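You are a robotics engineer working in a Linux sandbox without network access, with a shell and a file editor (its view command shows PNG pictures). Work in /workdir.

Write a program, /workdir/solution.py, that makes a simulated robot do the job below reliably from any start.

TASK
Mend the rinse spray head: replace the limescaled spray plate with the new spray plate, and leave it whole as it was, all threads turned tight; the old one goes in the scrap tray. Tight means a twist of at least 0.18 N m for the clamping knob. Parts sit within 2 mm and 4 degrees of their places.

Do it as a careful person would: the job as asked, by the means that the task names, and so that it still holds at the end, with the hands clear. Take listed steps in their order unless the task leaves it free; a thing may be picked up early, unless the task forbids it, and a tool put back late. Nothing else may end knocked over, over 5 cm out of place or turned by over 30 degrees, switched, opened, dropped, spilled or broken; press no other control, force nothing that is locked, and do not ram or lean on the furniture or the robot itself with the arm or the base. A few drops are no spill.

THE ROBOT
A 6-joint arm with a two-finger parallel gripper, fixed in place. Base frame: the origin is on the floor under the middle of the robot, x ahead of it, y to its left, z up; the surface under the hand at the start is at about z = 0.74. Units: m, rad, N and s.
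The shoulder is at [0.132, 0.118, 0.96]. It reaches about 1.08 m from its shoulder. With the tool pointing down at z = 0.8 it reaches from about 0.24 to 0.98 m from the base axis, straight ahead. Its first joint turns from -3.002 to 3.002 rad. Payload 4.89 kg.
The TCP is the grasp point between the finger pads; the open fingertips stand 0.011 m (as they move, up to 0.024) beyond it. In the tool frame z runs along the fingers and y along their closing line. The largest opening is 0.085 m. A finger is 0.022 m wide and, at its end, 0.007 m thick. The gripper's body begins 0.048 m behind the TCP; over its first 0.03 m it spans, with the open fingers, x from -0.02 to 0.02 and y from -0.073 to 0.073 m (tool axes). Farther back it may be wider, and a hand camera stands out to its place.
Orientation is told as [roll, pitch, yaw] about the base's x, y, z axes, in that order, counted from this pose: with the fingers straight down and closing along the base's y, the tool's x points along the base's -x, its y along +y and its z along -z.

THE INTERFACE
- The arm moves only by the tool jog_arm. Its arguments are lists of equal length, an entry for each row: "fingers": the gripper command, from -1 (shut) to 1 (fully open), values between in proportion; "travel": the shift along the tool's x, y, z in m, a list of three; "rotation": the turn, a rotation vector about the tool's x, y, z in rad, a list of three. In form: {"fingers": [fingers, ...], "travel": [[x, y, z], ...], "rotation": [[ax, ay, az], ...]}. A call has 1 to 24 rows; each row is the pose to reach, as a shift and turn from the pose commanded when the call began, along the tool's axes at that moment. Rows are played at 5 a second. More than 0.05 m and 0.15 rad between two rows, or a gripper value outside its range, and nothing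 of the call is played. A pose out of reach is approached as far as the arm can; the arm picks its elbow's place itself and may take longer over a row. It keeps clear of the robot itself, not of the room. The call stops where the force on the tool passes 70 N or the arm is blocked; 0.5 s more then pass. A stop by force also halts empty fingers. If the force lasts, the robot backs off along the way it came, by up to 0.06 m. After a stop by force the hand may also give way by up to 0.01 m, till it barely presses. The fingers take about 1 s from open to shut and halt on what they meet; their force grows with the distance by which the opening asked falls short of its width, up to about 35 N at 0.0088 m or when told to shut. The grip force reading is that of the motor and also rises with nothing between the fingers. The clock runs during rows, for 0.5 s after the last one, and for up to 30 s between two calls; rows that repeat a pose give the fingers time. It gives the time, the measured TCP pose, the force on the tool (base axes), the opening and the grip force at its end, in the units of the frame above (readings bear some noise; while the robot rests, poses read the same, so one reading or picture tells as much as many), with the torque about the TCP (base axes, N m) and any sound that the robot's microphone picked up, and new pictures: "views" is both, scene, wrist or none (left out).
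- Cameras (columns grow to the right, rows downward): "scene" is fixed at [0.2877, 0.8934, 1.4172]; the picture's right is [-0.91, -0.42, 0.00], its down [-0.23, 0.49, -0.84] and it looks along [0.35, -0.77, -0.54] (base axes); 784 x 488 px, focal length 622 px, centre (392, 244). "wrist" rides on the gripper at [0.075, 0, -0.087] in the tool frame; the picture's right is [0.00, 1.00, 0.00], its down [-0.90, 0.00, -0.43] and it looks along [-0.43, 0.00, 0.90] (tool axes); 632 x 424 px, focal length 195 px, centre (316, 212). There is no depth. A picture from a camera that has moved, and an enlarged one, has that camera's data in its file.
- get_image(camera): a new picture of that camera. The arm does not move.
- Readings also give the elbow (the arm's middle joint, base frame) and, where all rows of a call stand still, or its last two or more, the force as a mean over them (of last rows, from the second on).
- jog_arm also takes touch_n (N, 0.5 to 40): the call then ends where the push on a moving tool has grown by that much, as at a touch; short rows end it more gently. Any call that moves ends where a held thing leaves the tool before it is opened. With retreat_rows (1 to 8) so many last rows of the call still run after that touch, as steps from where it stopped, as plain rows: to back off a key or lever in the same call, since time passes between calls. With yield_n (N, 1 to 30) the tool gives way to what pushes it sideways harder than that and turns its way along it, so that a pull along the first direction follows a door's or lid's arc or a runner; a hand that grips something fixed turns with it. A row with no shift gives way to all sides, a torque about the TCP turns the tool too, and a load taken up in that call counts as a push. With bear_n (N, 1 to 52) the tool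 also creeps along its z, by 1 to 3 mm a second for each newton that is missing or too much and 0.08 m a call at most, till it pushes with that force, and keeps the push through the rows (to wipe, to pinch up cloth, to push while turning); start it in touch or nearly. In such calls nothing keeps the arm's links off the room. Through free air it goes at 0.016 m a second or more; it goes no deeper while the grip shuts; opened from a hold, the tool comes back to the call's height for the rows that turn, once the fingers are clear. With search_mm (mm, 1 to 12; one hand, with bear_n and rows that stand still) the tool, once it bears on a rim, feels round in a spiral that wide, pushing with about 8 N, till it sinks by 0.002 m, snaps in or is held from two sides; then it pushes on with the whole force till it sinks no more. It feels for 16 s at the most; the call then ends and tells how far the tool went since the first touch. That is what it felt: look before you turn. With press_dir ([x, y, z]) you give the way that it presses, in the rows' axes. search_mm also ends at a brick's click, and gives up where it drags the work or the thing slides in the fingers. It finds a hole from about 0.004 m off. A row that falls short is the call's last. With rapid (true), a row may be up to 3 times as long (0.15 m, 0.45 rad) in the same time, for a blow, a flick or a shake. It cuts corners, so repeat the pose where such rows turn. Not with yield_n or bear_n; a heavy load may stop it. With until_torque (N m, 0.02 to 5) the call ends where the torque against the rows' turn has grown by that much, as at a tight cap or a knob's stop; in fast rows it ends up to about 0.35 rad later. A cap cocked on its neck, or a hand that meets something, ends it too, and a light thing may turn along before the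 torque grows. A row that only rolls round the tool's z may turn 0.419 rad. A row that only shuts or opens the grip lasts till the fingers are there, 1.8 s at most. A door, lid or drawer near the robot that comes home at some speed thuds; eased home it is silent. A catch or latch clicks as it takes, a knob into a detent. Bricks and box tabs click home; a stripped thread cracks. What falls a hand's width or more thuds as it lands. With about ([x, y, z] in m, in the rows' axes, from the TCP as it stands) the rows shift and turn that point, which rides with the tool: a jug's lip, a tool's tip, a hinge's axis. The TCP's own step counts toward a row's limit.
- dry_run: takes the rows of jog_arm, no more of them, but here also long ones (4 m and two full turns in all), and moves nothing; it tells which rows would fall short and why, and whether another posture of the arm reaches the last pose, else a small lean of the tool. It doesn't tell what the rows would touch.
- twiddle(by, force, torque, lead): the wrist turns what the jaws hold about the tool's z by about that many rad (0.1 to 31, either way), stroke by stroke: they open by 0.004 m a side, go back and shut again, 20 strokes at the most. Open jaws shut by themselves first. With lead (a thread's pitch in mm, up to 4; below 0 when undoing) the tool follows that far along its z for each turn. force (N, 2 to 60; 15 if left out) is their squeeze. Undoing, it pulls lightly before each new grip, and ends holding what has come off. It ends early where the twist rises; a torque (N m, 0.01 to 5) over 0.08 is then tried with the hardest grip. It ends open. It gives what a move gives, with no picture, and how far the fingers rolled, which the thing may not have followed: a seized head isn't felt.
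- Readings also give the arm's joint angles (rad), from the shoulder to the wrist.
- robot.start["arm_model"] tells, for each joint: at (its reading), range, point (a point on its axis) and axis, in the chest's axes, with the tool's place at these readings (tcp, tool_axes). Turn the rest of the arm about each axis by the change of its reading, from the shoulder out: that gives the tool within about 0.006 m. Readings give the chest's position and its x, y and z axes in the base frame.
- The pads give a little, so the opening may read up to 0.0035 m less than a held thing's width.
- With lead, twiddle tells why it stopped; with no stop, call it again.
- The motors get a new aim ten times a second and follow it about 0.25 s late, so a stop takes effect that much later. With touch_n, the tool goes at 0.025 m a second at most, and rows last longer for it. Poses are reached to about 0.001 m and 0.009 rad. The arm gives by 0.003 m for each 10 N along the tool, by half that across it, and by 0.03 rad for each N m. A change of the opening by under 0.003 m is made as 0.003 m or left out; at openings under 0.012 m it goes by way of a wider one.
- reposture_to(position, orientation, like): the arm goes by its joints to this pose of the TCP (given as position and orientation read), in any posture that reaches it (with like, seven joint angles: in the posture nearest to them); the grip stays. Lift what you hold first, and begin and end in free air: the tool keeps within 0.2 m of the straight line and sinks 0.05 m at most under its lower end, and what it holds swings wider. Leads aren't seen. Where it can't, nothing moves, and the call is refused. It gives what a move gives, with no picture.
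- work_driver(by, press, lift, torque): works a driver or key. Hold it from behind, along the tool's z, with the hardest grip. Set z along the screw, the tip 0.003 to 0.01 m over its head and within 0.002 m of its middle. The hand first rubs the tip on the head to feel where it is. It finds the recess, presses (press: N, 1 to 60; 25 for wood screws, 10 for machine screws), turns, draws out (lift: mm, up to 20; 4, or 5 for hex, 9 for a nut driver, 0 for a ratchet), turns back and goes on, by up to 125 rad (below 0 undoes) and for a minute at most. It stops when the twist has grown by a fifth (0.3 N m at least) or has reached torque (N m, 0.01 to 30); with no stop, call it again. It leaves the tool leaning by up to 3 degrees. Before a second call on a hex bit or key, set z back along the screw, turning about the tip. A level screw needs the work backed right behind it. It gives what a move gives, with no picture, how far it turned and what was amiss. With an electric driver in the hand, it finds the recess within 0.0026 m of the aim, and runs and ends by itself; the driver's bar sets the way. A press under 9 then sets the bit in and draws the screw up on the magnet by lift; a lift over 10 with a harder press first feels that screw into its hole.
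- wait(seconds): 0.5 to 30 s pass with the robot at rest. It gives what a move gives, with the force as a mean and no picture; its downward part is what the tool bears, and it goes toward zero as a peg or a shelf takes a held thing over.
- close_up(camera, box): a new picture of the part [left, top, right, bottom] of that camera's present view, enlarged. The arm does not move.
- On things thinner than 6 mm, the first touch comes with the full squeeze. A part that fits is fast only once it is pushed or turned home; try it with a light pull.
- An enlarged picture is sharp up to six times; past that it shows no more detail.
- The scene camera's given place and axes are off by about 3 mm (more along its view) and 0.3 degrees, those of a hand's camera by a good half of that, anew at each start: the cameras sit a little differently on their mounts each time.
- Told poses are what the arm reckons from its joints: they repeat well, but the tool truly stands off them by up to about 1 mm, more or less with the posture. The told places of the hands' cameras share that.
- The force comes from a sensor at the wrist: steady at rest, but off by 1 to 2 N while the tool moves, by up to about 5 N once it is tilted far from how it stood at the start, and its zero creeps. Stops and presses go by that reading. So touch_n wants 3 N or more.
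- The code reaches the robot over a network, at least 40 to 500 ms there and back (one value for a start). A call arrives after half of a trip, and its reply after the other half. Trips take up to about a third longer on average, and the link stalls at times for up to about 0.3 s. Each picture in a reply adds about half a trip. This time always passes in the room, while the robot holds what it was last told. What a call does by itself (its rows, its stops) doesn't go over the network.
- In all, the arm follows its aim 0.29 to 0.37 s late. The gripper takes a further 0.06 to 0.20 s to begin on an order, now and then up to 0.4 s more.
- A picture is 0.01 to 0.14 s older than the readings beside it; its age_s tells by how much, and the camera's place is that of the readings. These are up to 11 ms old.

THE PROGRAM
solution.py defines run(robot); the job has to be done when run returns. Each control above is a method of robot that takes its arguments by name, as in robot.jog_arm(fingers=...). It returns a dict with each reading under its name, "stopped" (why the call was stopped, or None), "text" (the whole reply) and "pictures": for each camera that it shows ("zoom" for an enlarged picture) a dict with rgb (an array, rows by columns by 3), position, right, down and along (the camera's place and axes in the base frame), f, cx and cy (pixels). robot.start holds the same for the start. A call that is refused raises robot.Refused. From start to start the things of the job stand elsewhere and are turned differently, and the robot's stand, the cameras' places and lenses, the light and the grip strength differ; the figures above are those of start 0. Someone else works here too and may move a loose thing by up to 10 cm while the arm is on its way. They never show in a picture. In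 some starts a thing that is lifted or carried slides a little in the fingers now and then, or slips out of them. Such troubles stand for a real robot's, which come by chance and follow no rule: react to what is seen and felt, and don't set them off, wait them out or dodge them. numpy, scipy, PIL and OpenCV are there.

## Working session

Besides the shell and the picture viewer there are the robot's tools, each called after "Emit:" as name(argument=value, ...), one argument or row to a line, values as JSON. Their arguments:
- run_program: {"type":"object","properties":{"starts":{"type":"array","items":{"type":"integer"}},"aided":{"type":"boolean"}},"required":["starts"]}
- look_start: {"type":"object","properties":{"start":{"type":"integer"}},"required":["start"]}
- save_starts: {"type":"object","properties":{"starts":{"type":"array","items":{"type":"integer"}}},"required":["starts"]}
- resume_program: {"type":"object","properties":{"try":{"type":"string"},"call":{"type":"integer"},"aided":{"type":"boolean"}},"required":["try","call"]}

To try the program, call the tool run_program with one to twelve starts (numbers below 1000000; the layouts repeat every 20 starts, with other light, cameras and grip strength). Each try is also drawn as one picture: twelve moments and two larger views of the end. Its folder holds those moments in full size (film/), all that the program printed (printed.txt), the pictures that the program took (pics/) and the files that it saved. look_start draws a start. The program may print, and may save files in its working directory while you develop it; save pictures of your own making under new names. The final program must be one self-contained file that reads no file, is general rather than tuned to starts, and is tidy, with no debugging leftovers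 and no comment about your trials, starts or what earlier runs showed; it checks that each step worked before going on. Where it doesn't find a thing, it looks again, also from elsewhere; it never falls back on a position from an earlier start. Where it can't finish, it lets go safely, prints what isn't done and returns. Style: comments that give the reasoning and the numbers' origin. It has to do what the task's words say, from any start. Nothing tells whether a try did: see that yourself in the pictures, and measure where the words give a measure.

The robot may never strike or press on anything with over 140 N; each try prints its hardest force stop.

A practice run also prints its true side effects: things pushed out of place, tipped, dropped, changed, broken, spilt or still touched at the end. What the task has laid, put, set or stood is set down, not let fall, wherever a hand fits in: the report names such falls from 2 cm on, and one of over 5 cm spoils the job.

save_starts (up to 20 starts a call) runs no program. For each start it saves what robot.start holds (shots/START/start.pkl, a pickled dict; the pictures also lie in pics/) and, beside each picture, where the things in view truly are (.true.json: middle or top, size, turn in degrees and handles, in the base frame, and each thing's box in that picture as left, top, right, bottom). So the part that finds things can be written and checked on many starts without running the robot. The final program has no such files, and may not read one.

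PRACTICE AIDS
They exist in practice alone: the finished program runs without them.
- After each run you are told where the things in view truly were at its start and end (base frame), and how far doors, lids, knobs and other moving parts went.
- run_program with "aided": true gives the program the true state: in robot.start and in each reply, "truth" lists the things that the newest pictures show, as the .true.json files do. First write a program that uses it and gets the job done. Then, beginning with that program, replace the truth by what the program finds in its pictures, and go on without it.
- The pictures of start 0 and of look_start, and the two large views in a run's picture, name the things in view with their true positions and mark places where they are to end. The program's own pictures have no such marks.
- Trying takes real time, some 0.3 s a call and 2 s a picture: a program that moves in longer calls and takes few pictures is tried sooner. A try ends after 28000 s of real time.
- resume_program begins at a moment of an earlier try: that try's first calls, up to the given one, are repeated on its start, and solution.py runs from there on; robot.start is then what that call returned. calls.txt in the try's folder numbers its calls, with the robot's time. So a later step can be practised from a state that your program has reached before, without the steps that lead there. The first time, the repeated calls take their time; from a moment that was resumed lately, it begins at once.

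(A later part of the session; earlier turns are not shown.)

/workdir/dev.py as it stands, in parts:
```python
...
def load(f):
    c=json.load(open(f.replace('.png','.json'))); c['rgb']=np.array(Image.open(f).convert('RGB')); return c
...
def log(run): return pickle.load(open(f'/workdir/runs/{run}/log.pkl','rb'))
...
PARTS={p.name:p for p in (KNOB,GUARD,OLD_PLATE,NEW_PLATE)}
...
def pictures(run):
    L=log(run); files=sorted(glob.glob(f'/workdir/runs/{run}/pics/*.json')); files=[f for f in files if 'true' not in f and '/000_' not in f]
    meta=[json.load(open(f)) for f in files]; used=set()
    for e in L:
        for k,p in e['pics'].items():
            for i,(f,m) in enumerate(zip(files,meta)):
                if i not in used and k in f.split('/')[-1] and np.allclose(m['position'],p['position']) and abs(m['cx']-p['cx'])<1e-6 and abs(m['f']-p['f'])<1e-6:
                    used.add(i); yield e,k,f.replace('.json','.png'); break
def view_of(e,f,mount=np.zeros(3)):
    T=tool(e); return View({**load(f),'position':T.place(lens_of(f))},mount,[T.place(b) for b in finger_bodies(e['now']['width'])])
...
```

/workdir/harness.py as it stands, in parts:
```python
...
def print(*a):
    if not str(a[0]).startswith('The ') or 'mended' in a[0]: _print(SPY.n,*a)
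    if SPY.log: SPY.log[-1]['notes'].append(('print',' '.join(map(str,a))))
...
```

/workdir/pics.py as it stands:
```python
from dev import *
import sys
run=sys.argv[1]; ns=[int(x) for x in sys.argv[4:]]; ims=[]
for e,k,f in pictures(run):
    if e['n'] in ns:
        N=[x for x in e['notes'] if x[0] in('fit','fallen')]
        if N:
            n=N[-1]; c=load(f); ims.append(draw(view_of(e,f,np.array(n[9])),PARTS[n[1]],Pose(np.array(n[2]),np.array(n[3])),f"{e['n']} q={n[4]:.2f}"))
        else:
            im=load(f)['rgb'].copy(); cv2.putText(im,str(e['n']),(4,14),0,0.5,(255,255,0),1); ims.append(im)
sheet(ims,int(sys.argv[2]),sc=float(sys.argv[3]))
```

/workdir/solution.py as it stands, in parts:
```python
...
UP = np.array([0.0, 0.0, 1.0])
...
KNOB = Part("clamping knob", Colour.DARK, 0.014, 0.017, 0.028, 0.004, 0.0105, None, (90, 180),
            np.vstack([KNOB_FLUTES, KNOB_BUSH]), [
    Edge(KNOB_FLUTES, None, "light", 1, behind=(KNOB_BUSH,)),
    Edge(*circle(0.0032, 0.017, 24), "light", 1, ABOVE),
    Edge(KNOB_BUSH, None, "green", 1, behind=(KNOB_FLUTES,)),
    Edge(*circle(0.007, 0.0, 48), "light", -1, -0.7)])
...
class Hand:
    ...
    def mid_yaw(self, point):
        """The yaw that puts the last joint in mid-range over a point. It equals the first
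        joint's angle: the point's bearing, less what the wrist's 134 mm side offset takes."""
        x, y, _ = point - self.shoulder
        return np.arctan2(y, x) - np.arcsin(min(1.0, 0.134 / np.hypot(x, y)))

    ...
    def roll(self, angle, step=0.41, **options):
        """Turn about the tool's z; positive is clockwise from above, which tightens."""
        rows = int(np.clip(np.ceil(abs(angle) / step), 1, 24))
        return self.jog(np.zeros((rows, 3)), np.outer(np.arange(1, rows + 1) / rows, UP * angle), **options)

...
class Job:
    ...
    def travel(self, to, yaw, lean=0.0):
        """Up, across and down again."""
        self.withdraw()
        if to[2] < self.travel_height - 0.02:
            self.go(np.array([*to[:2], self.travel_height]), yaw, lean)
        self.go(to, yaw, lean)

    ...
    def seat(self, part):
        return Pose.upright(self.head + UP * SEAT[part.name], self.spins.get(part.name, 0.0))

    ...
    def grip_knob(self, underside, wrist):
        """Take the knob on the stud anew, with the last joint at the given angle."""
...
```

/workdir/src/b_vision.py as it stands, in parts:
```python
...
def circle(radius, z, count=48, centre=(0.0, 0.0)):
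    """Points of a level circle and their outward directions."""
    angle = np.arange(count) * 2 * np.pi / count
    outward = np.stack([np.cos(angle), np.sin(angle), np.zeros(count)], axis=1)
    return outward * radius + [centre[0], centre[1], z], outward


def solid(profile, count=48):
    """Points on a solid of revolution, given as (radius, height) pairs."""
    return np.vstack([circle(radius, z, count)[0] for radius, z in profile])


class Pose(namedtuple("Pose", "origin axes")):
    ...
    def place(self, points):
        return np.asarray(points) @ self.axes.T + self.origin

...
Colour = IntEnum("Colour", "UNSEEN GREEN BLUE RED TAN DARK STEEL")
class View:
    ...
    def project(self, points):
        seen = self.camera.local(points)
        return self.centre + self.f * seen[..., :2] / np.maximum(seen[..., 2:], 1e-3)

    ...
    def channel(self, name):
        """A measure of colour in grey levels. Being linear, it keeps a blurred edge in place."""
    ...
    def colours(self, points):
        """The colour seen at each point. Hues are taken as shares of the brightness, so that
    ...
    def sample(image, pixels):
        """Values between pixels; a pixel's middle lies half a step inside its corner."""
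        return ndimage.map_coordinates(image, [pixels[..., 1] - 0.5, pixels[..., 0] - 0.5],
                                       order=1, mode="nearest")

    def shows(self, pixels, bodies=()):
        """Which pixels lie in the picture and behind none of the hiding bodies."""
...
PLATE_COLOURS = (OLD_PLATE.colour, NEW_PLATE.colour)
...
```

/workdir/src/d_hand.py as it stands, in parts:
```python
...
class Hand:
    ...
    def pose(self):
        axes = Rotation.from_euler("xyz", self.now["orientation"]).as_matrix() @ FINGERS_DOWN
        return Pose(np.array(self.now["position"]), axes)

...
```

```bash
cd /workdir && python rep.py c 023_start134 1 306 | grep -E "feel_top|take/unscrew|screw_on [0-9]|knob_is_free|tighten|start_thread|thread_on [0-9]" | cut -c1-190; python pics.py 023_start125 3 1 128 135 138 143 161 179
```

```text
5 jog_a feel_top/travel 12.5 [0.3561, -0.6438, 0.9452] [-0.6, -0.1, 0.6] -0.01 0.0 j7 0.003   
6 jog_a measure_head/feel_top 15.7 [0.3565, -0.6438, 0.9203] [-0.1, -0.1, 1.0] 0.01 0.0 j7 0.003 {'touch_n': 4} stopped in row 12: the force on the tool changed by as much as was asked; the 
7 jog_a measure_head/feel_top 17.0 [0.3563, -0.6437, 0.9319] [-0.3, 0.4, -0.5] -0.01 0.0 j7 0.0   
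22 jog_a feel_top/travel 51.6 [0.3548, -0.6457, 0.942] [0.1, -0.3, 0.1] 0.0 0.0 j7 -0.003   
23 jog_a take/feel_top 54.4 [0.355, -0.6458, 0.9203] [0.1, 0.1, 0.5] 0.01 0.0 j7 -0.003 {'touch_n': 4} stopped in row 10: the force on the tool changed by as much as was asked; the commanded
24 jog_a take/feel_top 55.6 [0.3548, -0.6456, 0.9322] [-0.5, 0.3, -0.5] 0.0 0.0 j7 -0.003   
29 jog_a take/unscrew 68.2 [0.3547, -0.645, 0.9076] [-0.6, 0.7, 2.3] -0.03 0.0281 j7 -2.8   
30 jog_a unscrew/knob_is_free 70.2 [0.3547, -0.645, 0.9076] [-0.2, 0.9, -1.0] 0.03 0.0281 j7 -2.798 {'touch_n': 4} stopped in row 5: the force on the tool changed by as much as was asked; th
35 jog_a take/unscrew 83.0 [0.3546, -0.6459, 0.9085] [1.2, -0.5, 1.1] -0.04 0.0271 j7 -2.793   
36 jog_a unscrew/knob_is_free 84.9 [0.3547, -0.6459, 0.9085] [0.3, 0.8, -0.8] 0.02 0.0271 j7 -2.793 {'touch_n': 4} stopped in row 5: the force on the tool changed by as much as was asked; th
41 jog_a take/unscrew 97.8 [0.3548, -0.6446, 0.9097] [-0.3, 0.2, 0.2] -0.02 0.0276 j7 -2.801   
42 jog_a unscrew/knob_is_free 99.7 [0.3548, -0.6446, 0.9097] [-0.2, 0.3, -0.1] 0.0 0.0276 j7 -2.803 {'touch_n': 4} stopped in row 5: the force on the tool changed by as much as was asked; th
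47 jog_a take/unscrew 112.6 [0.3547, -0.6462, 0.9107] [0.3, 0.2, 2.7] -0.02 0.0281 j7 -2.803   
48 jog_a unscrew/knob_is_free 114.5 [0.3547, -0.6462, 0.9107] [-0.1, 0.5, -0.9] 0.02 0.0281 j7 -2.803 {'touch_n': 4} stopped in row 5: the force on the tool changed by as much as was asked; 
53 jog_a take/unscrew 127.5 [0.3546, -0.6455, 0.9114] [-0.5, 0.6, 2.8] -0.02 0.0271 j7 -2.801   
54 jog_a unscrew/knob_is_free 129.4 [0.3547, -0.6455, 0.9114] [-0.3, 1.5, -0.4] 0.02 0.0271 j7 -2.803 {'touch_n': 4} stopped in row 5: the force on the tool changed by as much as was asked; 
59 jog_a take/unscrew 142.3 [0.3547, -0.6454, 0.9122] [0.2, 0.7, 2.5] -0.03 0.0276 j7 -2.801   
60 jog_a unscrew/knob_is_free 144.3 [0.3547, -0.6454, 0.9122] [-0.1, 1.0, 0.1] 0.02 0.0276 j7 -2.8 {'touch_n': 4} stopped in row 5: the force on the tool changed by as much as was asked; the
65 jog_a take/unscrew 157.1 [0.3546, -0.6453, 0.9129] [-0.2, 0.8, 0.2] 0.0 0.0281 j7 -2.796   
66 jog_a unscrew/knob_is_free 159.2 [0.3546, -0.6453, 0.9165] [-0.3, 1.1, -0.2] -0.01 0.0281 j7 -2.796 {'touch_n': 4}  
139 jog_a mount/thread_on 298.0 [0.3542, -0.6457, 0.9297] [-0.2, -0.1, 0.0] -0.01 0.018 j7 0.119   
140 jog_a mount/thread_on 302.5 [0.3542, -0.6455, 0.8859] [-0.4, 0.3, 1.3] 0.01 0.018 j7 0.119 {'touch_n': 4} stopped in row 17: the force on the tool changed by as much as was asked; the co
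157 jog_a mount/thread_on 333.9 [0.3547, -0.6464, 0.926] [-0.5, 0.3, 0.8] 0.0 0.0576 j7 0.002   
158 jog_a mount/thread_on 338.5 [0.3544, -0.6463, 0.8801] [-0.1, 0.1, 1.2] 0.0 0.0576 j7 0.002 {'touch_n': 4} stopped in row 17: the force on the tool changed by as much as was asked; the co
175 jog_a start_thread/thread_on 371.1 [0.3547, -0.6465, 0.9279] [-0.3, 0.9, 0.7] -0.01 0.0281 j7 -2.698   
176 jog_a start_thread/thread_on 373.3 [0.3546, -0.6462, 0.9145] [-0.4, 0.0, 1.2] 0.0 0.0281 j7 -2.7 {'touch_n': 4} stopped in row 6: the force on the tool changed by as much as was asked; t
177 jog_a screw_on/start_thread 377.7 [0.3551, -0.6462, 0.9136] [-1.6, -0.3, 4.6] 0.02 0.0281 j7 2.803 {'bear_n': 5}  
178 jog_a start_thread/knob_is_free 379.9 [0.3552, -0.6462, 0.9136] [-1.3, -0.8, -0.2] -0.03 0.0281 j7 2.801 {'touch_n': 4} stopped in row 5: the force on the tool changed by as much as was 
183 jog_a bring:clamp/screw_on 394.4 [0.3548, -0.6452, 0.9112] [-0.6, 1.3, 0.6] -0.04 0.0271 j7 2.801 {'until_torque': 0.08}  
188 jog_a bring:clamp/screw_on 409.2 [0.3547, -0.6455, 0.9104] [-0.1, 0.8, 0.4] 0.03 0.0276 j7 2.796 {'until_torque': 0.08}  
193 jog_a bring:clamp/screw_on 422.7 [0.3546, -0.6453, 0.9093] [-0.9, 0.6, 0.7] 0.01 0.0281 j7 2.803 {'until_torque': 0.08}  
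198 jog_a bring:clamp/screw_on 437.1 [0.3549, -0.6456, 0.9086] [-0.4, 1.3, 0.6] -0.01 0.0276 j7 2.574 {'until_torque': 0.08} stopped in row 14: the torque grew by the amount asked; the comma
199 jog_a bring:clamp/screw_on 439.0 [0.3549, -0.6456, 0.9086] [-0.5, 0.6, 0.5] 0.0 0.0403 j7 2.562   
201 jog_a feel_top/travel 445.3 [0.3548, -0.6454, 0.9427] [-0.8, 0.0, 0.8] 0.0 0.0 j7 -0.01   
202 jog_a screw_on/feel_top 448.1 [0.3548, -0.6456, 0.9218] [-0.3, 0.4, 1.0] 0.01 0.0 j7 -0.01 {'touch_n': 4} stopped in row 10: the force on the tool changed by as much as was asked; the co
203 jog_a screw_on/feel_top 449.3 [0.3548, -0.6458, 0.9335] [-0.8, 0.3, -0.1] -0.02 0.0 j7 -0.01   
206 jog_a feel_top/travel 454.5 [0.3547, -0.6454, 0.9422] [-0.5, 0.7, 1.0] 0.0 0.0 j7 0.005   
207 jog_a take/feel_top 457.3 [0.3547, -0.6459, 0.9216] [-0.1, 0.6, 1.1] -0.02 0.0 j7 0.005 {'touch_n': 4} stopped in row 10: the force on the tool changed by as much as was asked; the comma
208 jog_a take/feel_top 458.5 [0.3548, -0.6456, 0.9335] [-0.4, 0.5, 0.1] -0.01 0.0 j7 0.002   
213 jog_a take/unscrew 470.6 [0.3547, -0.645, 0.9095] [-0.9, 0.1, 2.8] -0.03 0.0276 j7 -2.801   
214 jog_a unscrew/knob_is_free 472.6 [0.3547, -0.645, 0.9095] [-0.7, 0.5, -0.5] 0.02 0.0276 j7 -2.8 {'touch_n': 4} stopped in row 5: the force on the tool changed by as much as was asked; th
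219 jog_a take/unscrew 485.0 [0.3546, -0.646, 0.9105] [-0.9, 0.0, 2.7] -0.04 0.0271 j7 -2.803   
220 jog_a unscrew/knob_is_free 487.1 [0.3546, -0.646, 0.9105] [-0.7, 0.4, -0.4] 0.01 0.0271 j7 -2.801 {'touch_n': 4} stopped in row 5: the force on the tool changed by as much as was asked; 
225 jog_a take/unscrew 499.6 [0.3548, -0.6447, 0.9112] [-1.9, 0.4, 2.8] -0.04 0.0281 j7 -2.798   
226 jog_a unscrew/knob_is_free 501.8 [0.3548, -0.6447, 0.9112] [-1.3, 1.1, -0.5] 0.02 0.0281 j7 -2.796 {'touch_n': 4} stopped in row 5: the force on the tool changed by as much as was asked;
231 jog_a take/unscrew 514.6 [0.3546, -0.6456, 0.9123] [-4.1, -0.3, 2.6] -0.02 0.0281 j7 -2.805   
232 jog_a unscrew/knob_is_free 516.5 [0.3546, -0.6456, 0.9123] [-0.4, 0.4, -0.4] 0.03 0.0281 j7 -2.805 {'touch_n': 4} stopped in row 5: the force on the tool changed by as much as was asked;
237 jog_a take/unscrew 529.3 [0.355, -0.6458, 0.9131] [-1.5, 0.5, 3.1] -0.01 0.0271 j7 -2.8   
238 jog_a unscrew/knob_is_free 531.3 [0.3552, -0.6457, 0.9155] [-0.3, 0.2, -0.2] -0.01 0.0271 j7 -2.796 {'touch_n': 4}  
243 jog_a start_thread/thread_on 537.6 [0.355, -0.646, 0.9265] [-0.5, 0.8, 0.3] -0.01 0.0271 j7 -2.698   
244 jog_a start_thread/thread_on 539.8 [0.3548, -0.646, 0.9135] [-0.3, 0.6, 1.2] 0.02 0.0271 j7 -2.7 {'touch_n': 4} stopped in row 6: the force on the tool changed by as much as was asked; t
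245 jog_a screw_on/start_thread 544.3 [0.3551, -0.6458, 0.9121] [-0.9, 1.6, 4.0] 0.03 0.0271 j7 2.801 {'bear_n': 5}  
246 jog_a start_thread/knob_is_free 546.5 [0.3551, -0.6458, 0.9121] [-0.5, 1.2, -0.4] 0.01 0.0271 j7 2.803 {'touch_n': 4} stopped in row 5: the force on the tool changed by as much as was as
251 jog_a bring:clamp/screw_on 559.9 [0.3548, -0.646, 0.9115] [0.6, 0.3, 0.0] 0.03 0.0276 j7 2.801 {'until_torque': 0.08}  
256 jog_a bring:clamp/screw_on 573.5 [0.3548, -0.6459, 0.9109] [2.8, 0.5, 0.0] 0.02 0.0281 j7 2.796 {'until_torque': 0.08}  
261 jog_a bring:clamp/screw_on 588.3 [0.3546, -0.6454, 0.9098] [-0.4, 1.0, 0.7] 0.02 0.0271 j7 2.794 {'until_torque': 0.08}  
266 jog_a bring:clamp/screw_on 602.2 [0.3548, -0.6454, 0.909] [-0.9, 0.2, 0.7] 0.02 0.0276 j7 2.8 {'until_torque': 0.08}  
271 jog_a bring:clamp/screw_on 617.3 [0.3548, -0.6456, 0.9077] [-0.6, 0.3, -1.2] -0.01 0.0281 j7 2.8 {'until_torque': 0.08}  
276 jog_a bring:clamp/screw_on 630.5 [0.3551, -0.6453, 0.9072] [-0.5, -0.1, 0.2] -0.08 0.0271 j7 1.309 {'until_torque': 0.08} stopped in row 11: the torque grew by the amount asked; the comm
277 jog_a bring:clamp/screw_on 632.2 [0.3551, -0.6453, 0.9072] [-1.1, 0.5, 0.3] -0.01 0.0401 j7 1.302   
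279 jog_a feel_top/travel 636.5 [0.3548, -0.6453, 0.9425] [-0.5, 0.3, 0.4] -0.01 0.0 j7 -0.01   
280 jog_a screw_on/feel_top 639.4 [0.3545, -0.6455, 0.9202] [-0.5, 0.4, 1.4] -0.01 0.0 j7 -0.009 {'touch_n': 4} stopped in row 10: the force on the tool changed by as much as was asked; the 
281 jog_a screw_on/feel_top 640.6 [0.3547, -0.6453, 0.9321] [-0.5, 0.3, -0.2] -0.01 0.0 j7 -0.009   
282 jog_a tighten/grip_knob 642.7 [0.3547, -0.6453, 0.9322] [-0.6, 0.3, -0.4] -0.02 0.0401 j7 -0.009   
283 jog_a tighten/grip_knob 644.4 [0.3547, -0.6453, 0.9323] [-0.6, 0.1, -0.1] -0.02 0.0401 j7 -1.002   
284 jog_a tighten/grip_knob 646.4 [0.3545, -0.6454, 0.907] [-0.7, 0.5, 0.2] -0.01 0.0401 j7 -1.0   
285 jog_a tighten/grip_knob 648.4 [0.3545, -0.6454, 0.907] [-0.6, 0.7, 0.7] 0.0 0.0281 j7 -1.0   
286 jog_a screw_on/tighten 649.8 [0.3545, -0.6454, 0.9069] [-0.8, 0.8, 0.3] 0.08 0.0281 j7 -0.946   
287 jog_a screw_on/tighten 651.0 [0.3545, -0.6454, 0.9069] [-1.0, 0.3, 1.0] 0.09 0.0281 j7 -0.885   
288 jog_a screw_on/tighten 652.2 [0.3545, -0.6454, 0.9069] [-1.2, 0.9, 0.7] 0.09 0.0281 j7 -0.829   
289 jog_a screw_on/tighten 653.5 [0.3545, -0.6454, 0.9069] [-0.1, 0.7, 0.8] 0.12 0.0281 j7 -0.77   
290 jog_a screw_on/tighten 654.7 [0.3546, -0.6453, 0.9069] [-0.9, 0.4, 1.2] 0.13 0.0281 j7 -0.707   
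291 jog_a screw_on/tighten 655.9 [0.3546, -0.6454, 0.9069] [-1.5, -1.8, 0.9] 0.18 0.0281 j7 -0.646   
292 jog_a screw_on/tighten 657.1 [0.3546, -0.6454, 0.9069] [0.0, 1.4, 1.6] 0.2 0.0281 j7 -0.59   
293 jog_a screw_on/tighten 658.4 [0.3546, -0.6453, 0.9069] [-0.5, -1.3, 0.6] 0.15 0.0281 j7 -0.529   
294 jog_a screw_on/tighten 659.6 [0.3546, -0.6453, 0.9069] [-0.9, -0.6, 0.4] 0.16 0.0281 j7 -0.473   
295 jog_a screw_on/tighten 660.8 [0.3546, -0.6453, 0.9069] [-0.9, -0.1, 0.7] 0.31 0.0281 j7 -0.408   
296 jog_a screw_on/tighten 662.0 [0.3547, -0.6454, 0.9068] [-0.8, 0.2, 0.3] 0.3 0.0281 j7 -0.351   
297 jog_a screw_on/tighten 663.9 [0.3546, -0.6454, 0.9068] [-0.9, 0.4, 0.2] 0.0 0.0396 j7 -0.337   
298 jog_a tighten/withdraw 665.1 [0.3545, -0.6454, 0.9458] [-0.1, 0.7, 0.4] -0.01 0.0396 j7 -0.337   
```

View /workdir/my/m.png

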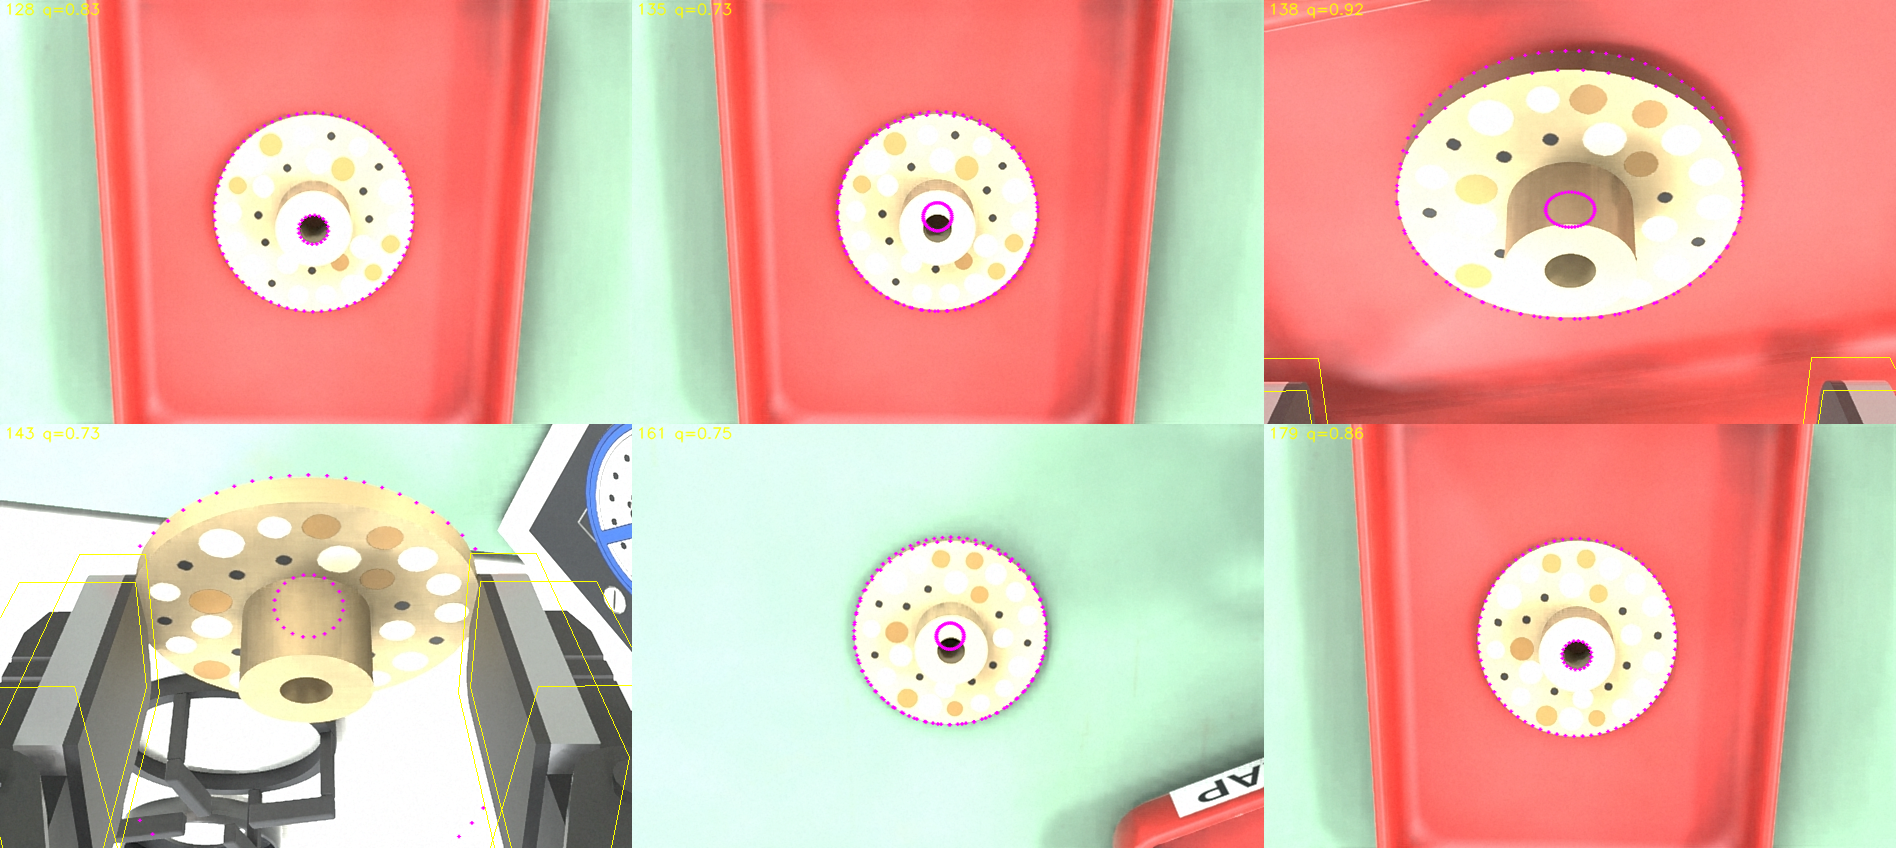

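```bash
cd /workdir && cat dev.py; cat pics.py; python - <<'E'
from dev import *
L=log('023_start129'); print(L[-1]['truth']['clamping knob'])
for r in ['023_start120','023_start129','023_start126','023_start134','023_start121']:
    L=log(r)
    print(r,[ (e['now']['ft_torque'][2]) for e in L if e['tag'].endswith('tighten')], [ (e['now']['joint angles'][-1]) for e in L if e['tag'].endswith('screw_on') and 'until_torque' in e['opt']])
E
```

```text
import json, glob, numpy as np, cv2, time
from PIL import Image
exec(''.join(open(f).read() for f in sorted(glob.glob('/workdir/src/*.py'))))
def load(f):
    c=json.load(open(f.replace('.png','.json'))); c['rgb']=np.array(Image.open(f).convert('RGB')); return c
def draw(view,part,pose,label=''):
    im=(255*(view.rgb/255)**0.8).astype(np.uint8).copy()
    for e,pts,px,n in visible_edges(view,part,pose):
        for p in px: cv2.circle(im,(int(p[0]*16-8),int(p[1]*16-8)),20,(255,0,255),-1,cv2.LINE_AA,4)
    for b in view.hidden:
        cv2.polylines(im,[cv2.convexHull(np.clip(view.project(b),-2e4,2e4).astype(np.int32))],True,(255,255,0),1)
    cv2.putText(im,label,(4,14),0,0.5,(255,255,0),1,cv2.LINE_AA)
    return im
def sheet(ims,cols,out='/workdir/my/m.png',sc=1.0):
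    ims=[cv2.resize(i,None,fx=sc,fy=sc,interpolation=cv2.INTER_AREA) for i in ims]
    h=max(i.shape[0] for i in ims); w=max(i.shape[1] for i in ims)
    W=np.zeros((h*((len(ims)+cols-1)//cols),w*cols,3),np.uint8)
    for k,i in enumerate(ims): W[k//cols*h:k//cols*h+i.shape[0],k%cols*w:k%cols*w+i.shape[1]]=i
    Image.fromarray(W).save(out)
np.set_printoptions(precision=4,suppress=True,linewidth=200)
import pickle
def log(run): return pickle.load(open(f'/workdir/runs/{run}/log.pkl','rb'))
def tool(e):
    n=e['now']; return Pose(np.array(n['position']),Rotation.from_euler('xyz',n['orientation']).as_matrix()@FINGERS_DOWN)
PARTS={p.name:p for p in (KNOB,GUARD,OLD_PLATE,NEW_PLATE)}
def events(run):
    """moves of things that are not explained by the hand"""
    L=log(run); out=[]
    for a,b in zip(L,L[1:]):
        for k,x in b['truth'].items():
            y=a['truth'].get(k)
            if not y or 'centre' not in x or 'centre' not in y: continue
            d=np.array(x['centre'])-y['centre']
            ra,rb=tool(a).local(y['centre']),tool(b).local(x['centre'])
            if (np.linalg.norm(d)>0.0025 and np.linalg.norm(ra-rb)>0.0025) or abs(x.get('tilt',0)-y.get('tilt',0))>=4:
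                out.append(f"{b['n']} {b['call']} {b['tag']} t={b['now']['clock']} {k[:10]} {y['centre']}->{x['centre']} rel {np.round(ra*1000)}->{np.round(rb*1000)} tilt {y.get('tilt')}->{x.get('tilt')} w={b['now']['width']} {(b['stopped'] or '')[:70]}")
    return out
def pictures(run):
    L=log(run); files=sorted(glob.glob(f'/workdir/runs/{run}/pics/*.json')); files=[f for f in files if 'true' not in f and '/000_' not in f]
    meta=[json.load(open(f)) for f in files]; used=set()
    for e in L:
        for k,p in e['pics'].items():
            for i,(f,m) in enumerate(zip(files,meta)):
                if i not in used and k in f.split('/')[-1] and np.allclose(m['position'],p['position']) and abs(m['cx']-p['cx'])<1e-6 and abs(m['f']-p['f'])<1e-6:
                    used.add(i); yield e,k,f.replace('.json','.png'); break
def view_of(e,f,mount=np.zeros(3)):
    T=tool(e); return View({**load(f),'position':T.place(lens_of(f))},mount,[T.place(b) for b in finger_bodies(e['now']['width'])])
def true_pose(e,p):
    x=e['truth'][p.name]; return Pose.upright(np.array(x['centre'])-UP*p.height/2,np.radians(x['yaw']+(90 if p is GUARD else 0)))

import functools
@functools.lru_cache(None)
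def _lens(d):
    import os
    if not os.path.exists(d+'/000_wrist.json'):
        e=pickle.load(open(d+'/../log.pkl','rb'))[0]; return tool(e).local(e['pics']['wrist']['position'])
    c=json.load(open(d+'/000_wrist.json')); L=pickle.load(open(d+'/../log.pkl','rb'))
    for e in L:
        if 'start' in e: return Pose(np.array(e['start'][0]),Rotation.from_euler('xyz',e['start'][1]).as_matrix()@FINGERS_DOWN).local(c['position'])
    return np.array([0.075,0,-0.087])
def lens_of(f): return _lens(f.rsplit('/',1)[0])
from dev import *
import sys
run=sys.argv[1]; ns=[int(x) for x in sys.argv[4:]]; ims=[]
for e,k,f in pictures(run):
    if e['n'] in ns:
        N=[x for x in e['notes'] if x[0] in('fit','fallen')]
        if N:
            n=N[-1]; c=load(f); ims.append(draw(view_of(e,f,np.array(n[9])),PARTS[n[1]],Pose(np.array(n[2]),np.array(n[3])),f"{e['n']} q={n[4]:.2f}"))
        else:
            im=load(f)['rgb'].copy(); cv2.putText(im,str(e['n']),(4,14),0,0.5,(255,255,0),1); ims.append(im)
sheet(ims,int(sys.argv[2]),sc=float(sys.argv[3]))
{'name': 'clamping knob', 'centre': [0.545, 0.205, 0.887], 'size': [0.028, 0.028, 0.017], 'yaw': -84.0, 'tilt': 0, 'foot_top_z': [0.879, 0.896]}
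023_start120 [0.1, 0.1, 0.13, 0.15, 0.19, 0.13, 0.29, 0.3, 0.01] [2.8, 2.803, 2.8, 2.801, 2.796, 1.669]
023_start129 [0.09, 0.12, 0.14, 0.13, 0.11, 0.23, 0.18, 0.21, 0.28, 0.26, 0.25, 0.32, 0.39, 0.02] [2.798, 2.808, 2.798, 2.8, 2.8, 1.33]
023_start126 [0.09, 0.09, 0.13, 0.07, 0.17, 0.17, 0.19, 0.24, 0.29, 0.28, 0.01] [2.806, 2.801, 2.801, 2.798, 2.8, 1.328]
023_start134 [0.08, 0.09, 0.09, 0.12, 0.13, 0.18, 0.2, 0.15, 0.16, 0.31, 0.3, 0.0] [2.801, 2.796, 2.803, 2.574, 2.801, 2.796, 2.794, 2.8, 2.8, 1.309]
023_start121 [0.1, 0.11, 0.1, 0.12, 0.18, 0.16, 0.23, 0.28, 0.21, 0.26, 0.31, 0.39, 0.0] [2.801, 2.796, 2.803, 2.801, 2.789, 1.368]
```

```bash
cd /workdir && cat exp9.py; python rep.py c 023_start120 222 238 | cut -c1-170
```

```text
LIMIT=60
def _run(spy):
    r=spy.get_image(camera='wrist'); spy.start={**spy.start,'pictures':r['pictures']}
    h=Hand(spy); h.opening=0.036; part=OLD_PLATE; bore=np.array([-0.99,0.13,0]); f0=np.array(h.now['wrist_force'])
    print(spy.truth[part.name].get('tilt'),spy.truth[part.name]['centre'],h.width,h.now['position'])
    if abs(h.width-0.0488)>0.002: return
    for F,op in ((10,.036),(15,.036),(22,.036),(10,.046),(15,.046),(22,.046)):
        if op!=h.opening: h.set_opening(op)
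        for k in range(2):
            h.move(h.aim.origin-0.004*bore,speed=0.005,bear_n=F,press_dir=(h.aim.axes.T@-UP).tolist()); f=np.array(h.now['wrist_force'])-f0; h.look(); x=spy.truth[part.name]
            print(F,op,'tilt',x.get('tilt'),h.pose.local(x['centre']).round(3),'along',round(f@bore,1),'up',round(f[2],1),h.width,h.now['grasp_force'],round(h.height,4))
            if x['tilt']<55 or x['tilt']>130: return
222 jog_a screw_on/tighten 434.7 [0.5948, 0.3042, 0.9065] [-0.3, 0.1, 2.1] 0.1 0.0278 j7 -0.888   
223 jog_a screw_on/tighten 435.7 [0.5947, 0.3042, 0.9065] [-0.2, -0.6, 2.7] 0.13 0.0278 j7 -0.829   
224 jog_a screw_on/tighten 436.7 [0.5947, 0.3042, 0.9064] [0.1, 0.1, 0.9] 0.15 0.0278 j7 -0.77   
225 jog_a screw_on/tighten 437.7 [0.5947, 0.3042, 0.9064] [-1.0, -0.3, 2.6] 0.19 0.0278 j7 -0.71   
226 jog_a screw_on/tighten 438.7 [0.5946, 0.3043, 0.9064] [0.2, -0.8, 1.9] 0.13 0.0278 j7 -0.653   
227 jog_a screw_on/tighten 439.7 [0.5946, 0.3043, 0.9064] [0.2, -0.3, 1.4] 0.29 0.0278 j7 -0.588   
228 jog_a screw_on/tighten 440.7 [0.5946, 0.3043, 0.9064] [-2.0, 0.7, 2.7] 0.3 0.0278 j7 -0.532   
229 jog_a screw_on/tighten 442.3 [0.5946, 0.3043, 0.9064] [-0.7, 0.5, 2.2] 0.01 0.0403 j7 -0.522   
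230 jog_a tighten/withdraw 443.3 [0.5944, 0.3043, 0.9451] [-0.1, -0.1, 1.5] -0.01 0.0403 j7 -0.522   
231 jog_a hover/travel 445.2 [0.7424, 0.2901, 0.9452] [-0.6, -0.3, 1.6] 0.0 0.0303 j7 0.003   
232 get_i inspect/look_around 445.2 [0.7424, 0.2901, 0.9452] [-0.6, -0.3, 1.6] 0.0 0.0303 j7 0.003   
233 close inspect/measure 445.2 [0.7424, 0.2901, 0.9452] [-0.6, -0.3, 1.6] 0.0 0.0303 j7 0.003   
234 jog_a hover/travel 449.4 [0.8229, 0.3081, 0.9989] [-0.5, -0.6, 1.5] -0.01 0.0303 j7 0.002   
235 get_i find_tray/look_around 449.4 [0.8229, 0.3081, 0.9989] [-0.5, -0.6, 1.5] -0.01 0.0303 j7 0.002   
236 jog_a leave/recover 451.1 [0.8228, 0.3081, 0.9994] [0.1, -0.7, 1.9] 0.0 0.0455 j7 0.002   
237 jog_a leave/recover 452.1 [0.8228, 0.3081, 0.9994] [0.2, -1.0, 2.1] 0.0 0.0455 j7 0.002   
238 jog_a leave 453.9 [0.8221, 0.308, 1.0695] [-0.2, -0.6, 1.0] 0.0 0.0851 j7 0.002   
```

```bash
cd /workdir && cat > exp10.py <<'E'

LIMIT=110
def _run(spy):
    r=spy.get_image(camera='wrist'); spy.start={**spy.start,'pictures':r['pictures']}
    job=Job(spy); h=job.hand; job.head=np.array([0.5946,0.3043,0.9064-0.1665])
    h.opening=0.04
    job.travel(job.head+UP*0.2,h.mid_yaw(job.head))
    job.grip_knob(job.seat(KNOB).origin[2],0.0); z=h.twist; print('zero',z,h.height)
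    for step,n in ((-0.04,12),(0.05,30)):
        for k in range(n):
            h.roll(step,views='wrist'); t=h.twist-z
            print(round(h.wrist,3),'twist',round(t,2),'yaw',spy.truth[KNOB.name]['yaw'])
            if abs(t)>0.6: break
E
cat src/*.py harness.py exp10.py > solution.py
```

```text
(no output)
```

Emit:
resume_program(
  try="023_start120",
  call=230,
  aided=true,
)

```text
start 120: the program ran to its end; ended at 497 s after 48 calls; force stops 0; side effects: spray nut is still touched; picture: runs/024_start120/film.png
truly, at the start (base frame, m): new spray plate middle [0.511, 0.362, 0.748], turned -74.0 degrees; spray guard middle [0.595, 0.305, 0.866], turned -90.0 degrees; clamping knob middle [0.595, 0.305, 0.887], turned -90.0 degrees; limescaled spray plate middle [0.595, 0.305, 0.863], turned -90.0 degrees; scrap tray top [0.743, 0.29, 0.744], turned 88.0 degrees
truly, at the end (base frame, m): new spray plate middle [0.595, 0.305, 0.863], turned -90.0 degrees; spray guard middle [0.594, 0.305, 0.866], turned -90.0 degrees; clamping knob middle [0.595, 0.305, 0.887], turned -75.0 degrees; limescaled spray plate middle [0.743, 0.29, 0.752], turned -101.0 degrees; scrap tray top [0.743, 0.29, 0.744], turned 88.0 degrees; scrap tray middle [0.743, 0.29, 0.752], turned 88.0 degrees; spray head leaflet middle [0.929, 0.309, 0.873], turned -90.0 degrees
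6 zero 0.02 0.9065
7 -0.031 twist -0.14 yaw -52.0
8 -0.068 twist -0.24 yaw -51.0
9 -0.112 twist -0.27 yaw -49.0
10 -0.15 twist -0.16 yaw -47.0
11 -0.192 twist -0.22 yaw -45.0
12 -0.227 twist -0.2 yaw -43.0
13 -0.271 twist -0.12 yaw -41.0
14 -0.312 twist -0.14 yaw -38.0
15 -0.354 twist -0.14 yaw -36.0
16 -0.389 twist -0.12 yaw -34.0
17 -0.435 twist -0.08 yaw -32.0
18 -0.475 twist -0.09 yaw -29.0
19 -0.428 twist 0.07 yaw -32.0
20 -0.38 twist 0.06 yaw -35.0
21 -0.33 twist 0.14 yaw -38.0
22 -0.284 twist 0.17 yaw -40.0
23 -0.232 twist 0.21 yaw -43.0
24 -0.182 twist 0.21 yaw -46.0
25 -0.133 twist 0.23 yaw -49.0
26 -0.086 twist 0.25 yaw -51.0
27 -0.038 twist 0.23 yaw -54.0
28 0.009 twist 0.36 yaw -57.0
29 0.061 twist 0.34 yaw -59.0
30 0.106 twist 0.34 yaw -62.0
31 0.161 twist 0.37 yaw -64.0
32 0.216 twist 0.26 yaw -67.0
33 0.257 twist 0.41 yaw -69.0
34 0.305 twist 0.42 yaw -71.0
35 0.36 twist 0.41 yaw -72.0
36 0.408 twist 0.41 yaw -72.0
37 0.459 twist 0.31 yaw -72.0
38 0.515 twist 0.32 yaw -73.0
39 0.564 twist 0.26 yaw -73.0
40 0.613 twist 0.21 yaw -73.0
41 0.663 twist 0.14 yaw -73.0
42 0.717 twist 0.09 yaw -73.0
43 0.763 twist 0.25 yaw -73.0
44 0.806 twist 0.31 yaw -73.0
45 0.857 twist 0.4 yaw -74.0
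46 0.909 twist 0.43 yaw -74.0
47 0.956 twist 0.39 yaw -74.0
48 1.011 twist 0.35 yaw -75.0
```

Emit:
resume_program(
  try="023_start120",
  call=21,
  aided=true,
)

```text
start 120: the program ran to its end; ended at 96 s after 48 calls; force stops 0; side effects: spray nut is still touched; picture: runs/025_start120/film.png
truly, at the start (base frame, m): new spray plate middle [0.511, 0.362, 0.748], turned -74.0 degrees; spray guard middle [0.595, 0.305, 0.866], turned -90.0 degrees; clamping knob middle [0.595, 0.305, 0.887], turned -90.0 degrees; limescaled spray plate middle [0.595, 0.305, 0.863], turned -90.0 degrees; scrap tray top [0.743, 0.29, 0.744], turned 88.0 degrees
truly, at the end (base frame, m): new spray plate middle [0.511, 0.362, 0.748], turned -74.0 degrees; spray guard middle [0.595, 0.305, 0.866], turned -90.0 degrees; clamping knob middle [0.595, 0.305, 0.887], turned -131.0 degrees; limescaled spray plate middle [0.595, 0.305, 0.863], turned -90.0 degrees; scrap tray top [0.743, 0.29, 0.744], turned 88.0 degrees; scrap tray middle [0.743, 0.29, 0.752], turned 88.0 degrees; spray head leaflet middle [0.929, 0.309, 0.873], turned -90.0 degrees
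6 zero 0.02 0.9066
7 -0.031 twist -0.08 yaw -88.0
8 -0.073 twist -0.06 yaw -86.0
9 -0.115 twist -0.08 yaw -83.0
10 -0.15 twist -0.1 yaw -81.0
11 -0.192 twist -0.07 yaw -79.0
12 -0.236 twist -0.07 yaw -76.0
13 -0.271 twist -0.07 yaw -74.0
14 -0.314 twist -0.06 yaw -72.0
15 -0.353 twist -0.06 yaw -70.0
16 -0.394 twist -0.06 yaw -67.0
17 -0.435 twist -0.06 yaw -65.0
18 -0.475 twist -0.06 yaw -63.0
19 -0.431 twist 0.03 yaw -65.0
20 -0.375 twist -0.01 yaw -68.0
21 -0.332 twist 0.03 yaw -71.0
22 -0.278 twist 0.03 yaw -74.0
23 -0.23 twist 0.06 yaw -76.0
24 -0.178 twist 0.06 yaw -79.0
25 -0.129 twist 0.08 yaw -82.0
26 -0.079 twist 0.08 yaw -85.0
27 -0.026 twist 0.09 yaw -88.0
28 0.019 twist 0.1 yaw -90.0
29 0.07 twist 0.13 yaw -93.0
30 0.122 twist 0.09 yaw -96.0
31 0.168 twist 0.16 yaw -99.0
32 0.216 twist 0.2 yaw -101.0
33 0.267 twist 0.14 yaw -104.0
34 0.314 twist 0.16 yaw -107.0
35 0.363 twist 0.2 yaw -109.0
36 0.41 twist 0.29 yaw -112.0
37 0.461 twist 0.35 yaw -114.0
38 0.51 twist 0.36 yaw -117.0
39 0.562 twist 0.42 yaw -119.0
40 0.611 twist 0.4 yaw -121.0
41 0.658 twist 0.43 yaw -123.0
42 0.71 twist 0.47 yaw -126.0
43 0.754 twist 0.46 yaw -128.0
44 0.805 twist 0.49 yaw -130.0
45 0.859 twist 0.37 yaw -130.0
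46 0.913 twist 0.38 yaw -131.0
47 0.958 twist 0.31 yaw -131.0
48 1.012 twist 0.28 yaw -131.0
```

```bash
cd /workdir && ls runs | awk -F_ '{print $1}' | uniq -c | tr '\n' ' '; nproc; cat > mkset.py <<'E'
from dev import *
import os,sys
S=[]
for r in sorted(os.listdir('runs')):
    if not os.path.exists(f'runs/{r}/log.pkl') or int(r[:3])<10: continue
    try:
        for e,k,f in pictures(r):
            N=[x for x in e['notes'] if x[0] in('fit','fallen')]
            if k=='zoom' and N and N[0][1] in e['truth'] and 'centre' in e['truth'][N[0][1]] and len(N[0])>9:
                S.append(dict(run=r,e={k:e[k] for k in('n','tag','now','truth')},f=f,notes=N))
    except Exception as x: print(r,repr(x))
pickle.dump(S,open('set.pkl','wb'))
import collections
print(len(S),collections.Counter((s['notes'][0][1][:5],'/'.join(s['e']['tag'].split('/')[-2:])) for s in S))
E
python mkset.py
```

```text
      1 002       1 003       1 004       1 005       1 006       1 007       6 008       2 009      12 010      12 011       1 012       1 013       1 014       1 015       1 016       3 017       1 018       6 019       6 020       3 021       1 022      12 023       1 024       1 025 2
2241 Counter({('spray', 'inspect/measure'): 316, ('spray', 'set_down/measure_grip'): 233, ('clamp', 'set_down/measure_grip'): 180, ('clamp', 'inspect/measure'): 150, ('spray', 'grasp/measure'): 144, ('limes', 'inspect/measure'): 138, ('limes', 'set_down/measure_grip'): 129, ('clamp', 'grasp/measure'): 90, ('clamp', 'thread_on/measure_grip'): 79, ('limes', 'grasp/measure'): 71, ('clamp', 'set_down/measure'): 70, ('new s', 'thread_on/measure_grip'): 69, ('spray', 'thread_on/measure_grip'): 68, ('spray', 'set_down/measure'): 62, ('limes', 'set_down/measure'): 58, ('spray', 'find_head/measure'): 55, ('spray',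 'prepare/measure_head'): 55, ('spray', 'pick/measure'): 47, ('new s', 'inspect/measure'): 47, ('new s', 'check_seat/measure'): 34, ('spray', 'check_seat/measure'): 34, ('new s', 'pick/measure'): 25, ('limes', 'pick/measure'): 24, ('clamp', 'pick/measure'): 23, ('new s', 'grasp/measure'): 22, ('new s', 'set_down/measure_grip'): 12, ('new s', 'set_down/measure'): 6})
```

```bash
cd /workdir && cat > t_col.py <<'E'
from dev import *
S=pickle.load(open('set.pkl','rb')); R=[]
for s in S:
    n=s['notes'][0]; p=PARTS[n[1]]
    if p.colour not in PLATE_COLOURS or not s['e']['tag'].endswith('measure'): continue
    x=s['e']['truth'][p.name]
    n=min(s['notes'],key=lambda n:np.linalg.norm(Pose(np.array(n[2]),np.array(n[3])).place(UP*0.008)-x['centre'])); pose=Pose(np.array(n[2]),np.array(n[3]))
    if np.linalg.norm(pose.place(UP*0.008)-x['centre'])>0.004: continue
    v=view_of(s['e'],s['f'],np.array(n[9]))
    old=np.mean(v.colours(pose.place(circle(0.017,0.004)[0]))==Colour.TAN)
    px=v.project(pose.place(solid([(r,0.004) for r in (0.011,0.014,0.017,0.02)]))); px=px[v.shows(px)]
    if len(px)<10: continue
    t=v.sample(v.channel('tan'),px)/(v.sample(v.channel('light'),px)+10)
    R.append((p.name[:3],s['run'],s['e']['n'],x.get('tilt'),old,*np.percentile(t,[50,75,90]),np.median(v.sample(v.channel('light'),px))))
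for name in('lim','new'):
    A=np.array([r[3:] for r in R if r[0]==name],float); print(name,len(A)); print(np.percentile(A,[0,2,10,50,90,98,100],axis=0).round(3))
for r in sorted([r for r in R if r[0]=='lim'],key=lambda r:r[7])[:10]: print(r[:4],np.round(r[4:],3))
for r in sorted([r for r in R if r[0]=='new'],key=lambda r:-r[7])[:6]: print(r[:4],np.round(r[4:],3))
E
python t_col.py
```

```text
lim 276
[[  0.      0.167   0.073   0.192   0.225 154.471]
 [  0.      0.573   0.147   0.215   0.243 162.948]
 [  0.      0.854   0.209   0.244   0.264 190.445]
 [  0.      0.917   0.253   0.277   0.289 221.506]
 [  0.      0.979   0.289   0.307   0.315 247.998]
 [180.      1.      0.298   0.314   0.322 254.405]
 [180.      1.      0.312   0.318   0.328 254.555]]
new 132
[[  0.      0.     -0.102  -0.092  -0.085 148.9  ]
 [  0.      0.     -0.076  -0.064  -0.06  156.429]
 [  0.      0.     -0.03   -0.022  -0.01  170.567]
 [  0.      0.      0.015   0.022   0.028 203.352]
 [  0.      0.      0.056   0.065   0.074 238.828]
 [  0.      0.      0.065   0.07    0.078 254.41 ]
 [  0.      0.      0.067   0.076   0.081 254.565]]
('lim', '023_start129', 127, 0) [  0.875   0.19    0.211   0.225 207.579]
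('lim', '023_start129', 112, 0) [  0.833   0.201   0.216   0.226 165.623]
('lim', '023_start129', 110, 0) [  0.854   0.195   0.215   0.228 192.659]
('lim', '023_start126', 106, 0) [  0.875   0.216   0.227   0.235 235.157]
('lim', '023_start126', 104, 0) [  0.896   0.217   0.227   0.238 203.609]
('lim', '023_start126', 121, 0) [  0.729   0.158   0.215   0.238 217.554]
('lim', '020_start101', 401, 0) [  0.938   0.227   0.24    0.248 184.328]
('lim', '020_start101', 407, 0) [  0.938   0.222   0.241   0.249 158.539]
('lim', '020_start101', 404, 0) [  0.958   0.226   0.241   0.249 195.675]
('lim', '020_start101', 425, 0) [  0.958   0.224   0.241   0.25  184.161]
('new', '010_start2', 141, 0) [  0.      0.066   0.076   0.081 166.014]
('new', '023_start120', 132, 0) [  0.      0.065   0.072   0.08  161.21 ]
('new', '023_start122', 133, 0) [  0.      0.067   0.074   0.079 195.655]
('new', '017_start100', 350, 0) [  0.      0.051   0.06    0.077 212.83 ]
('new', '017_start100', 353, 0) [  0.      0.053   0.068   0.077 206.574]
('new', '017_start100', 335, 0) [  0.      0.054   0.067   0.077 199.147]
```

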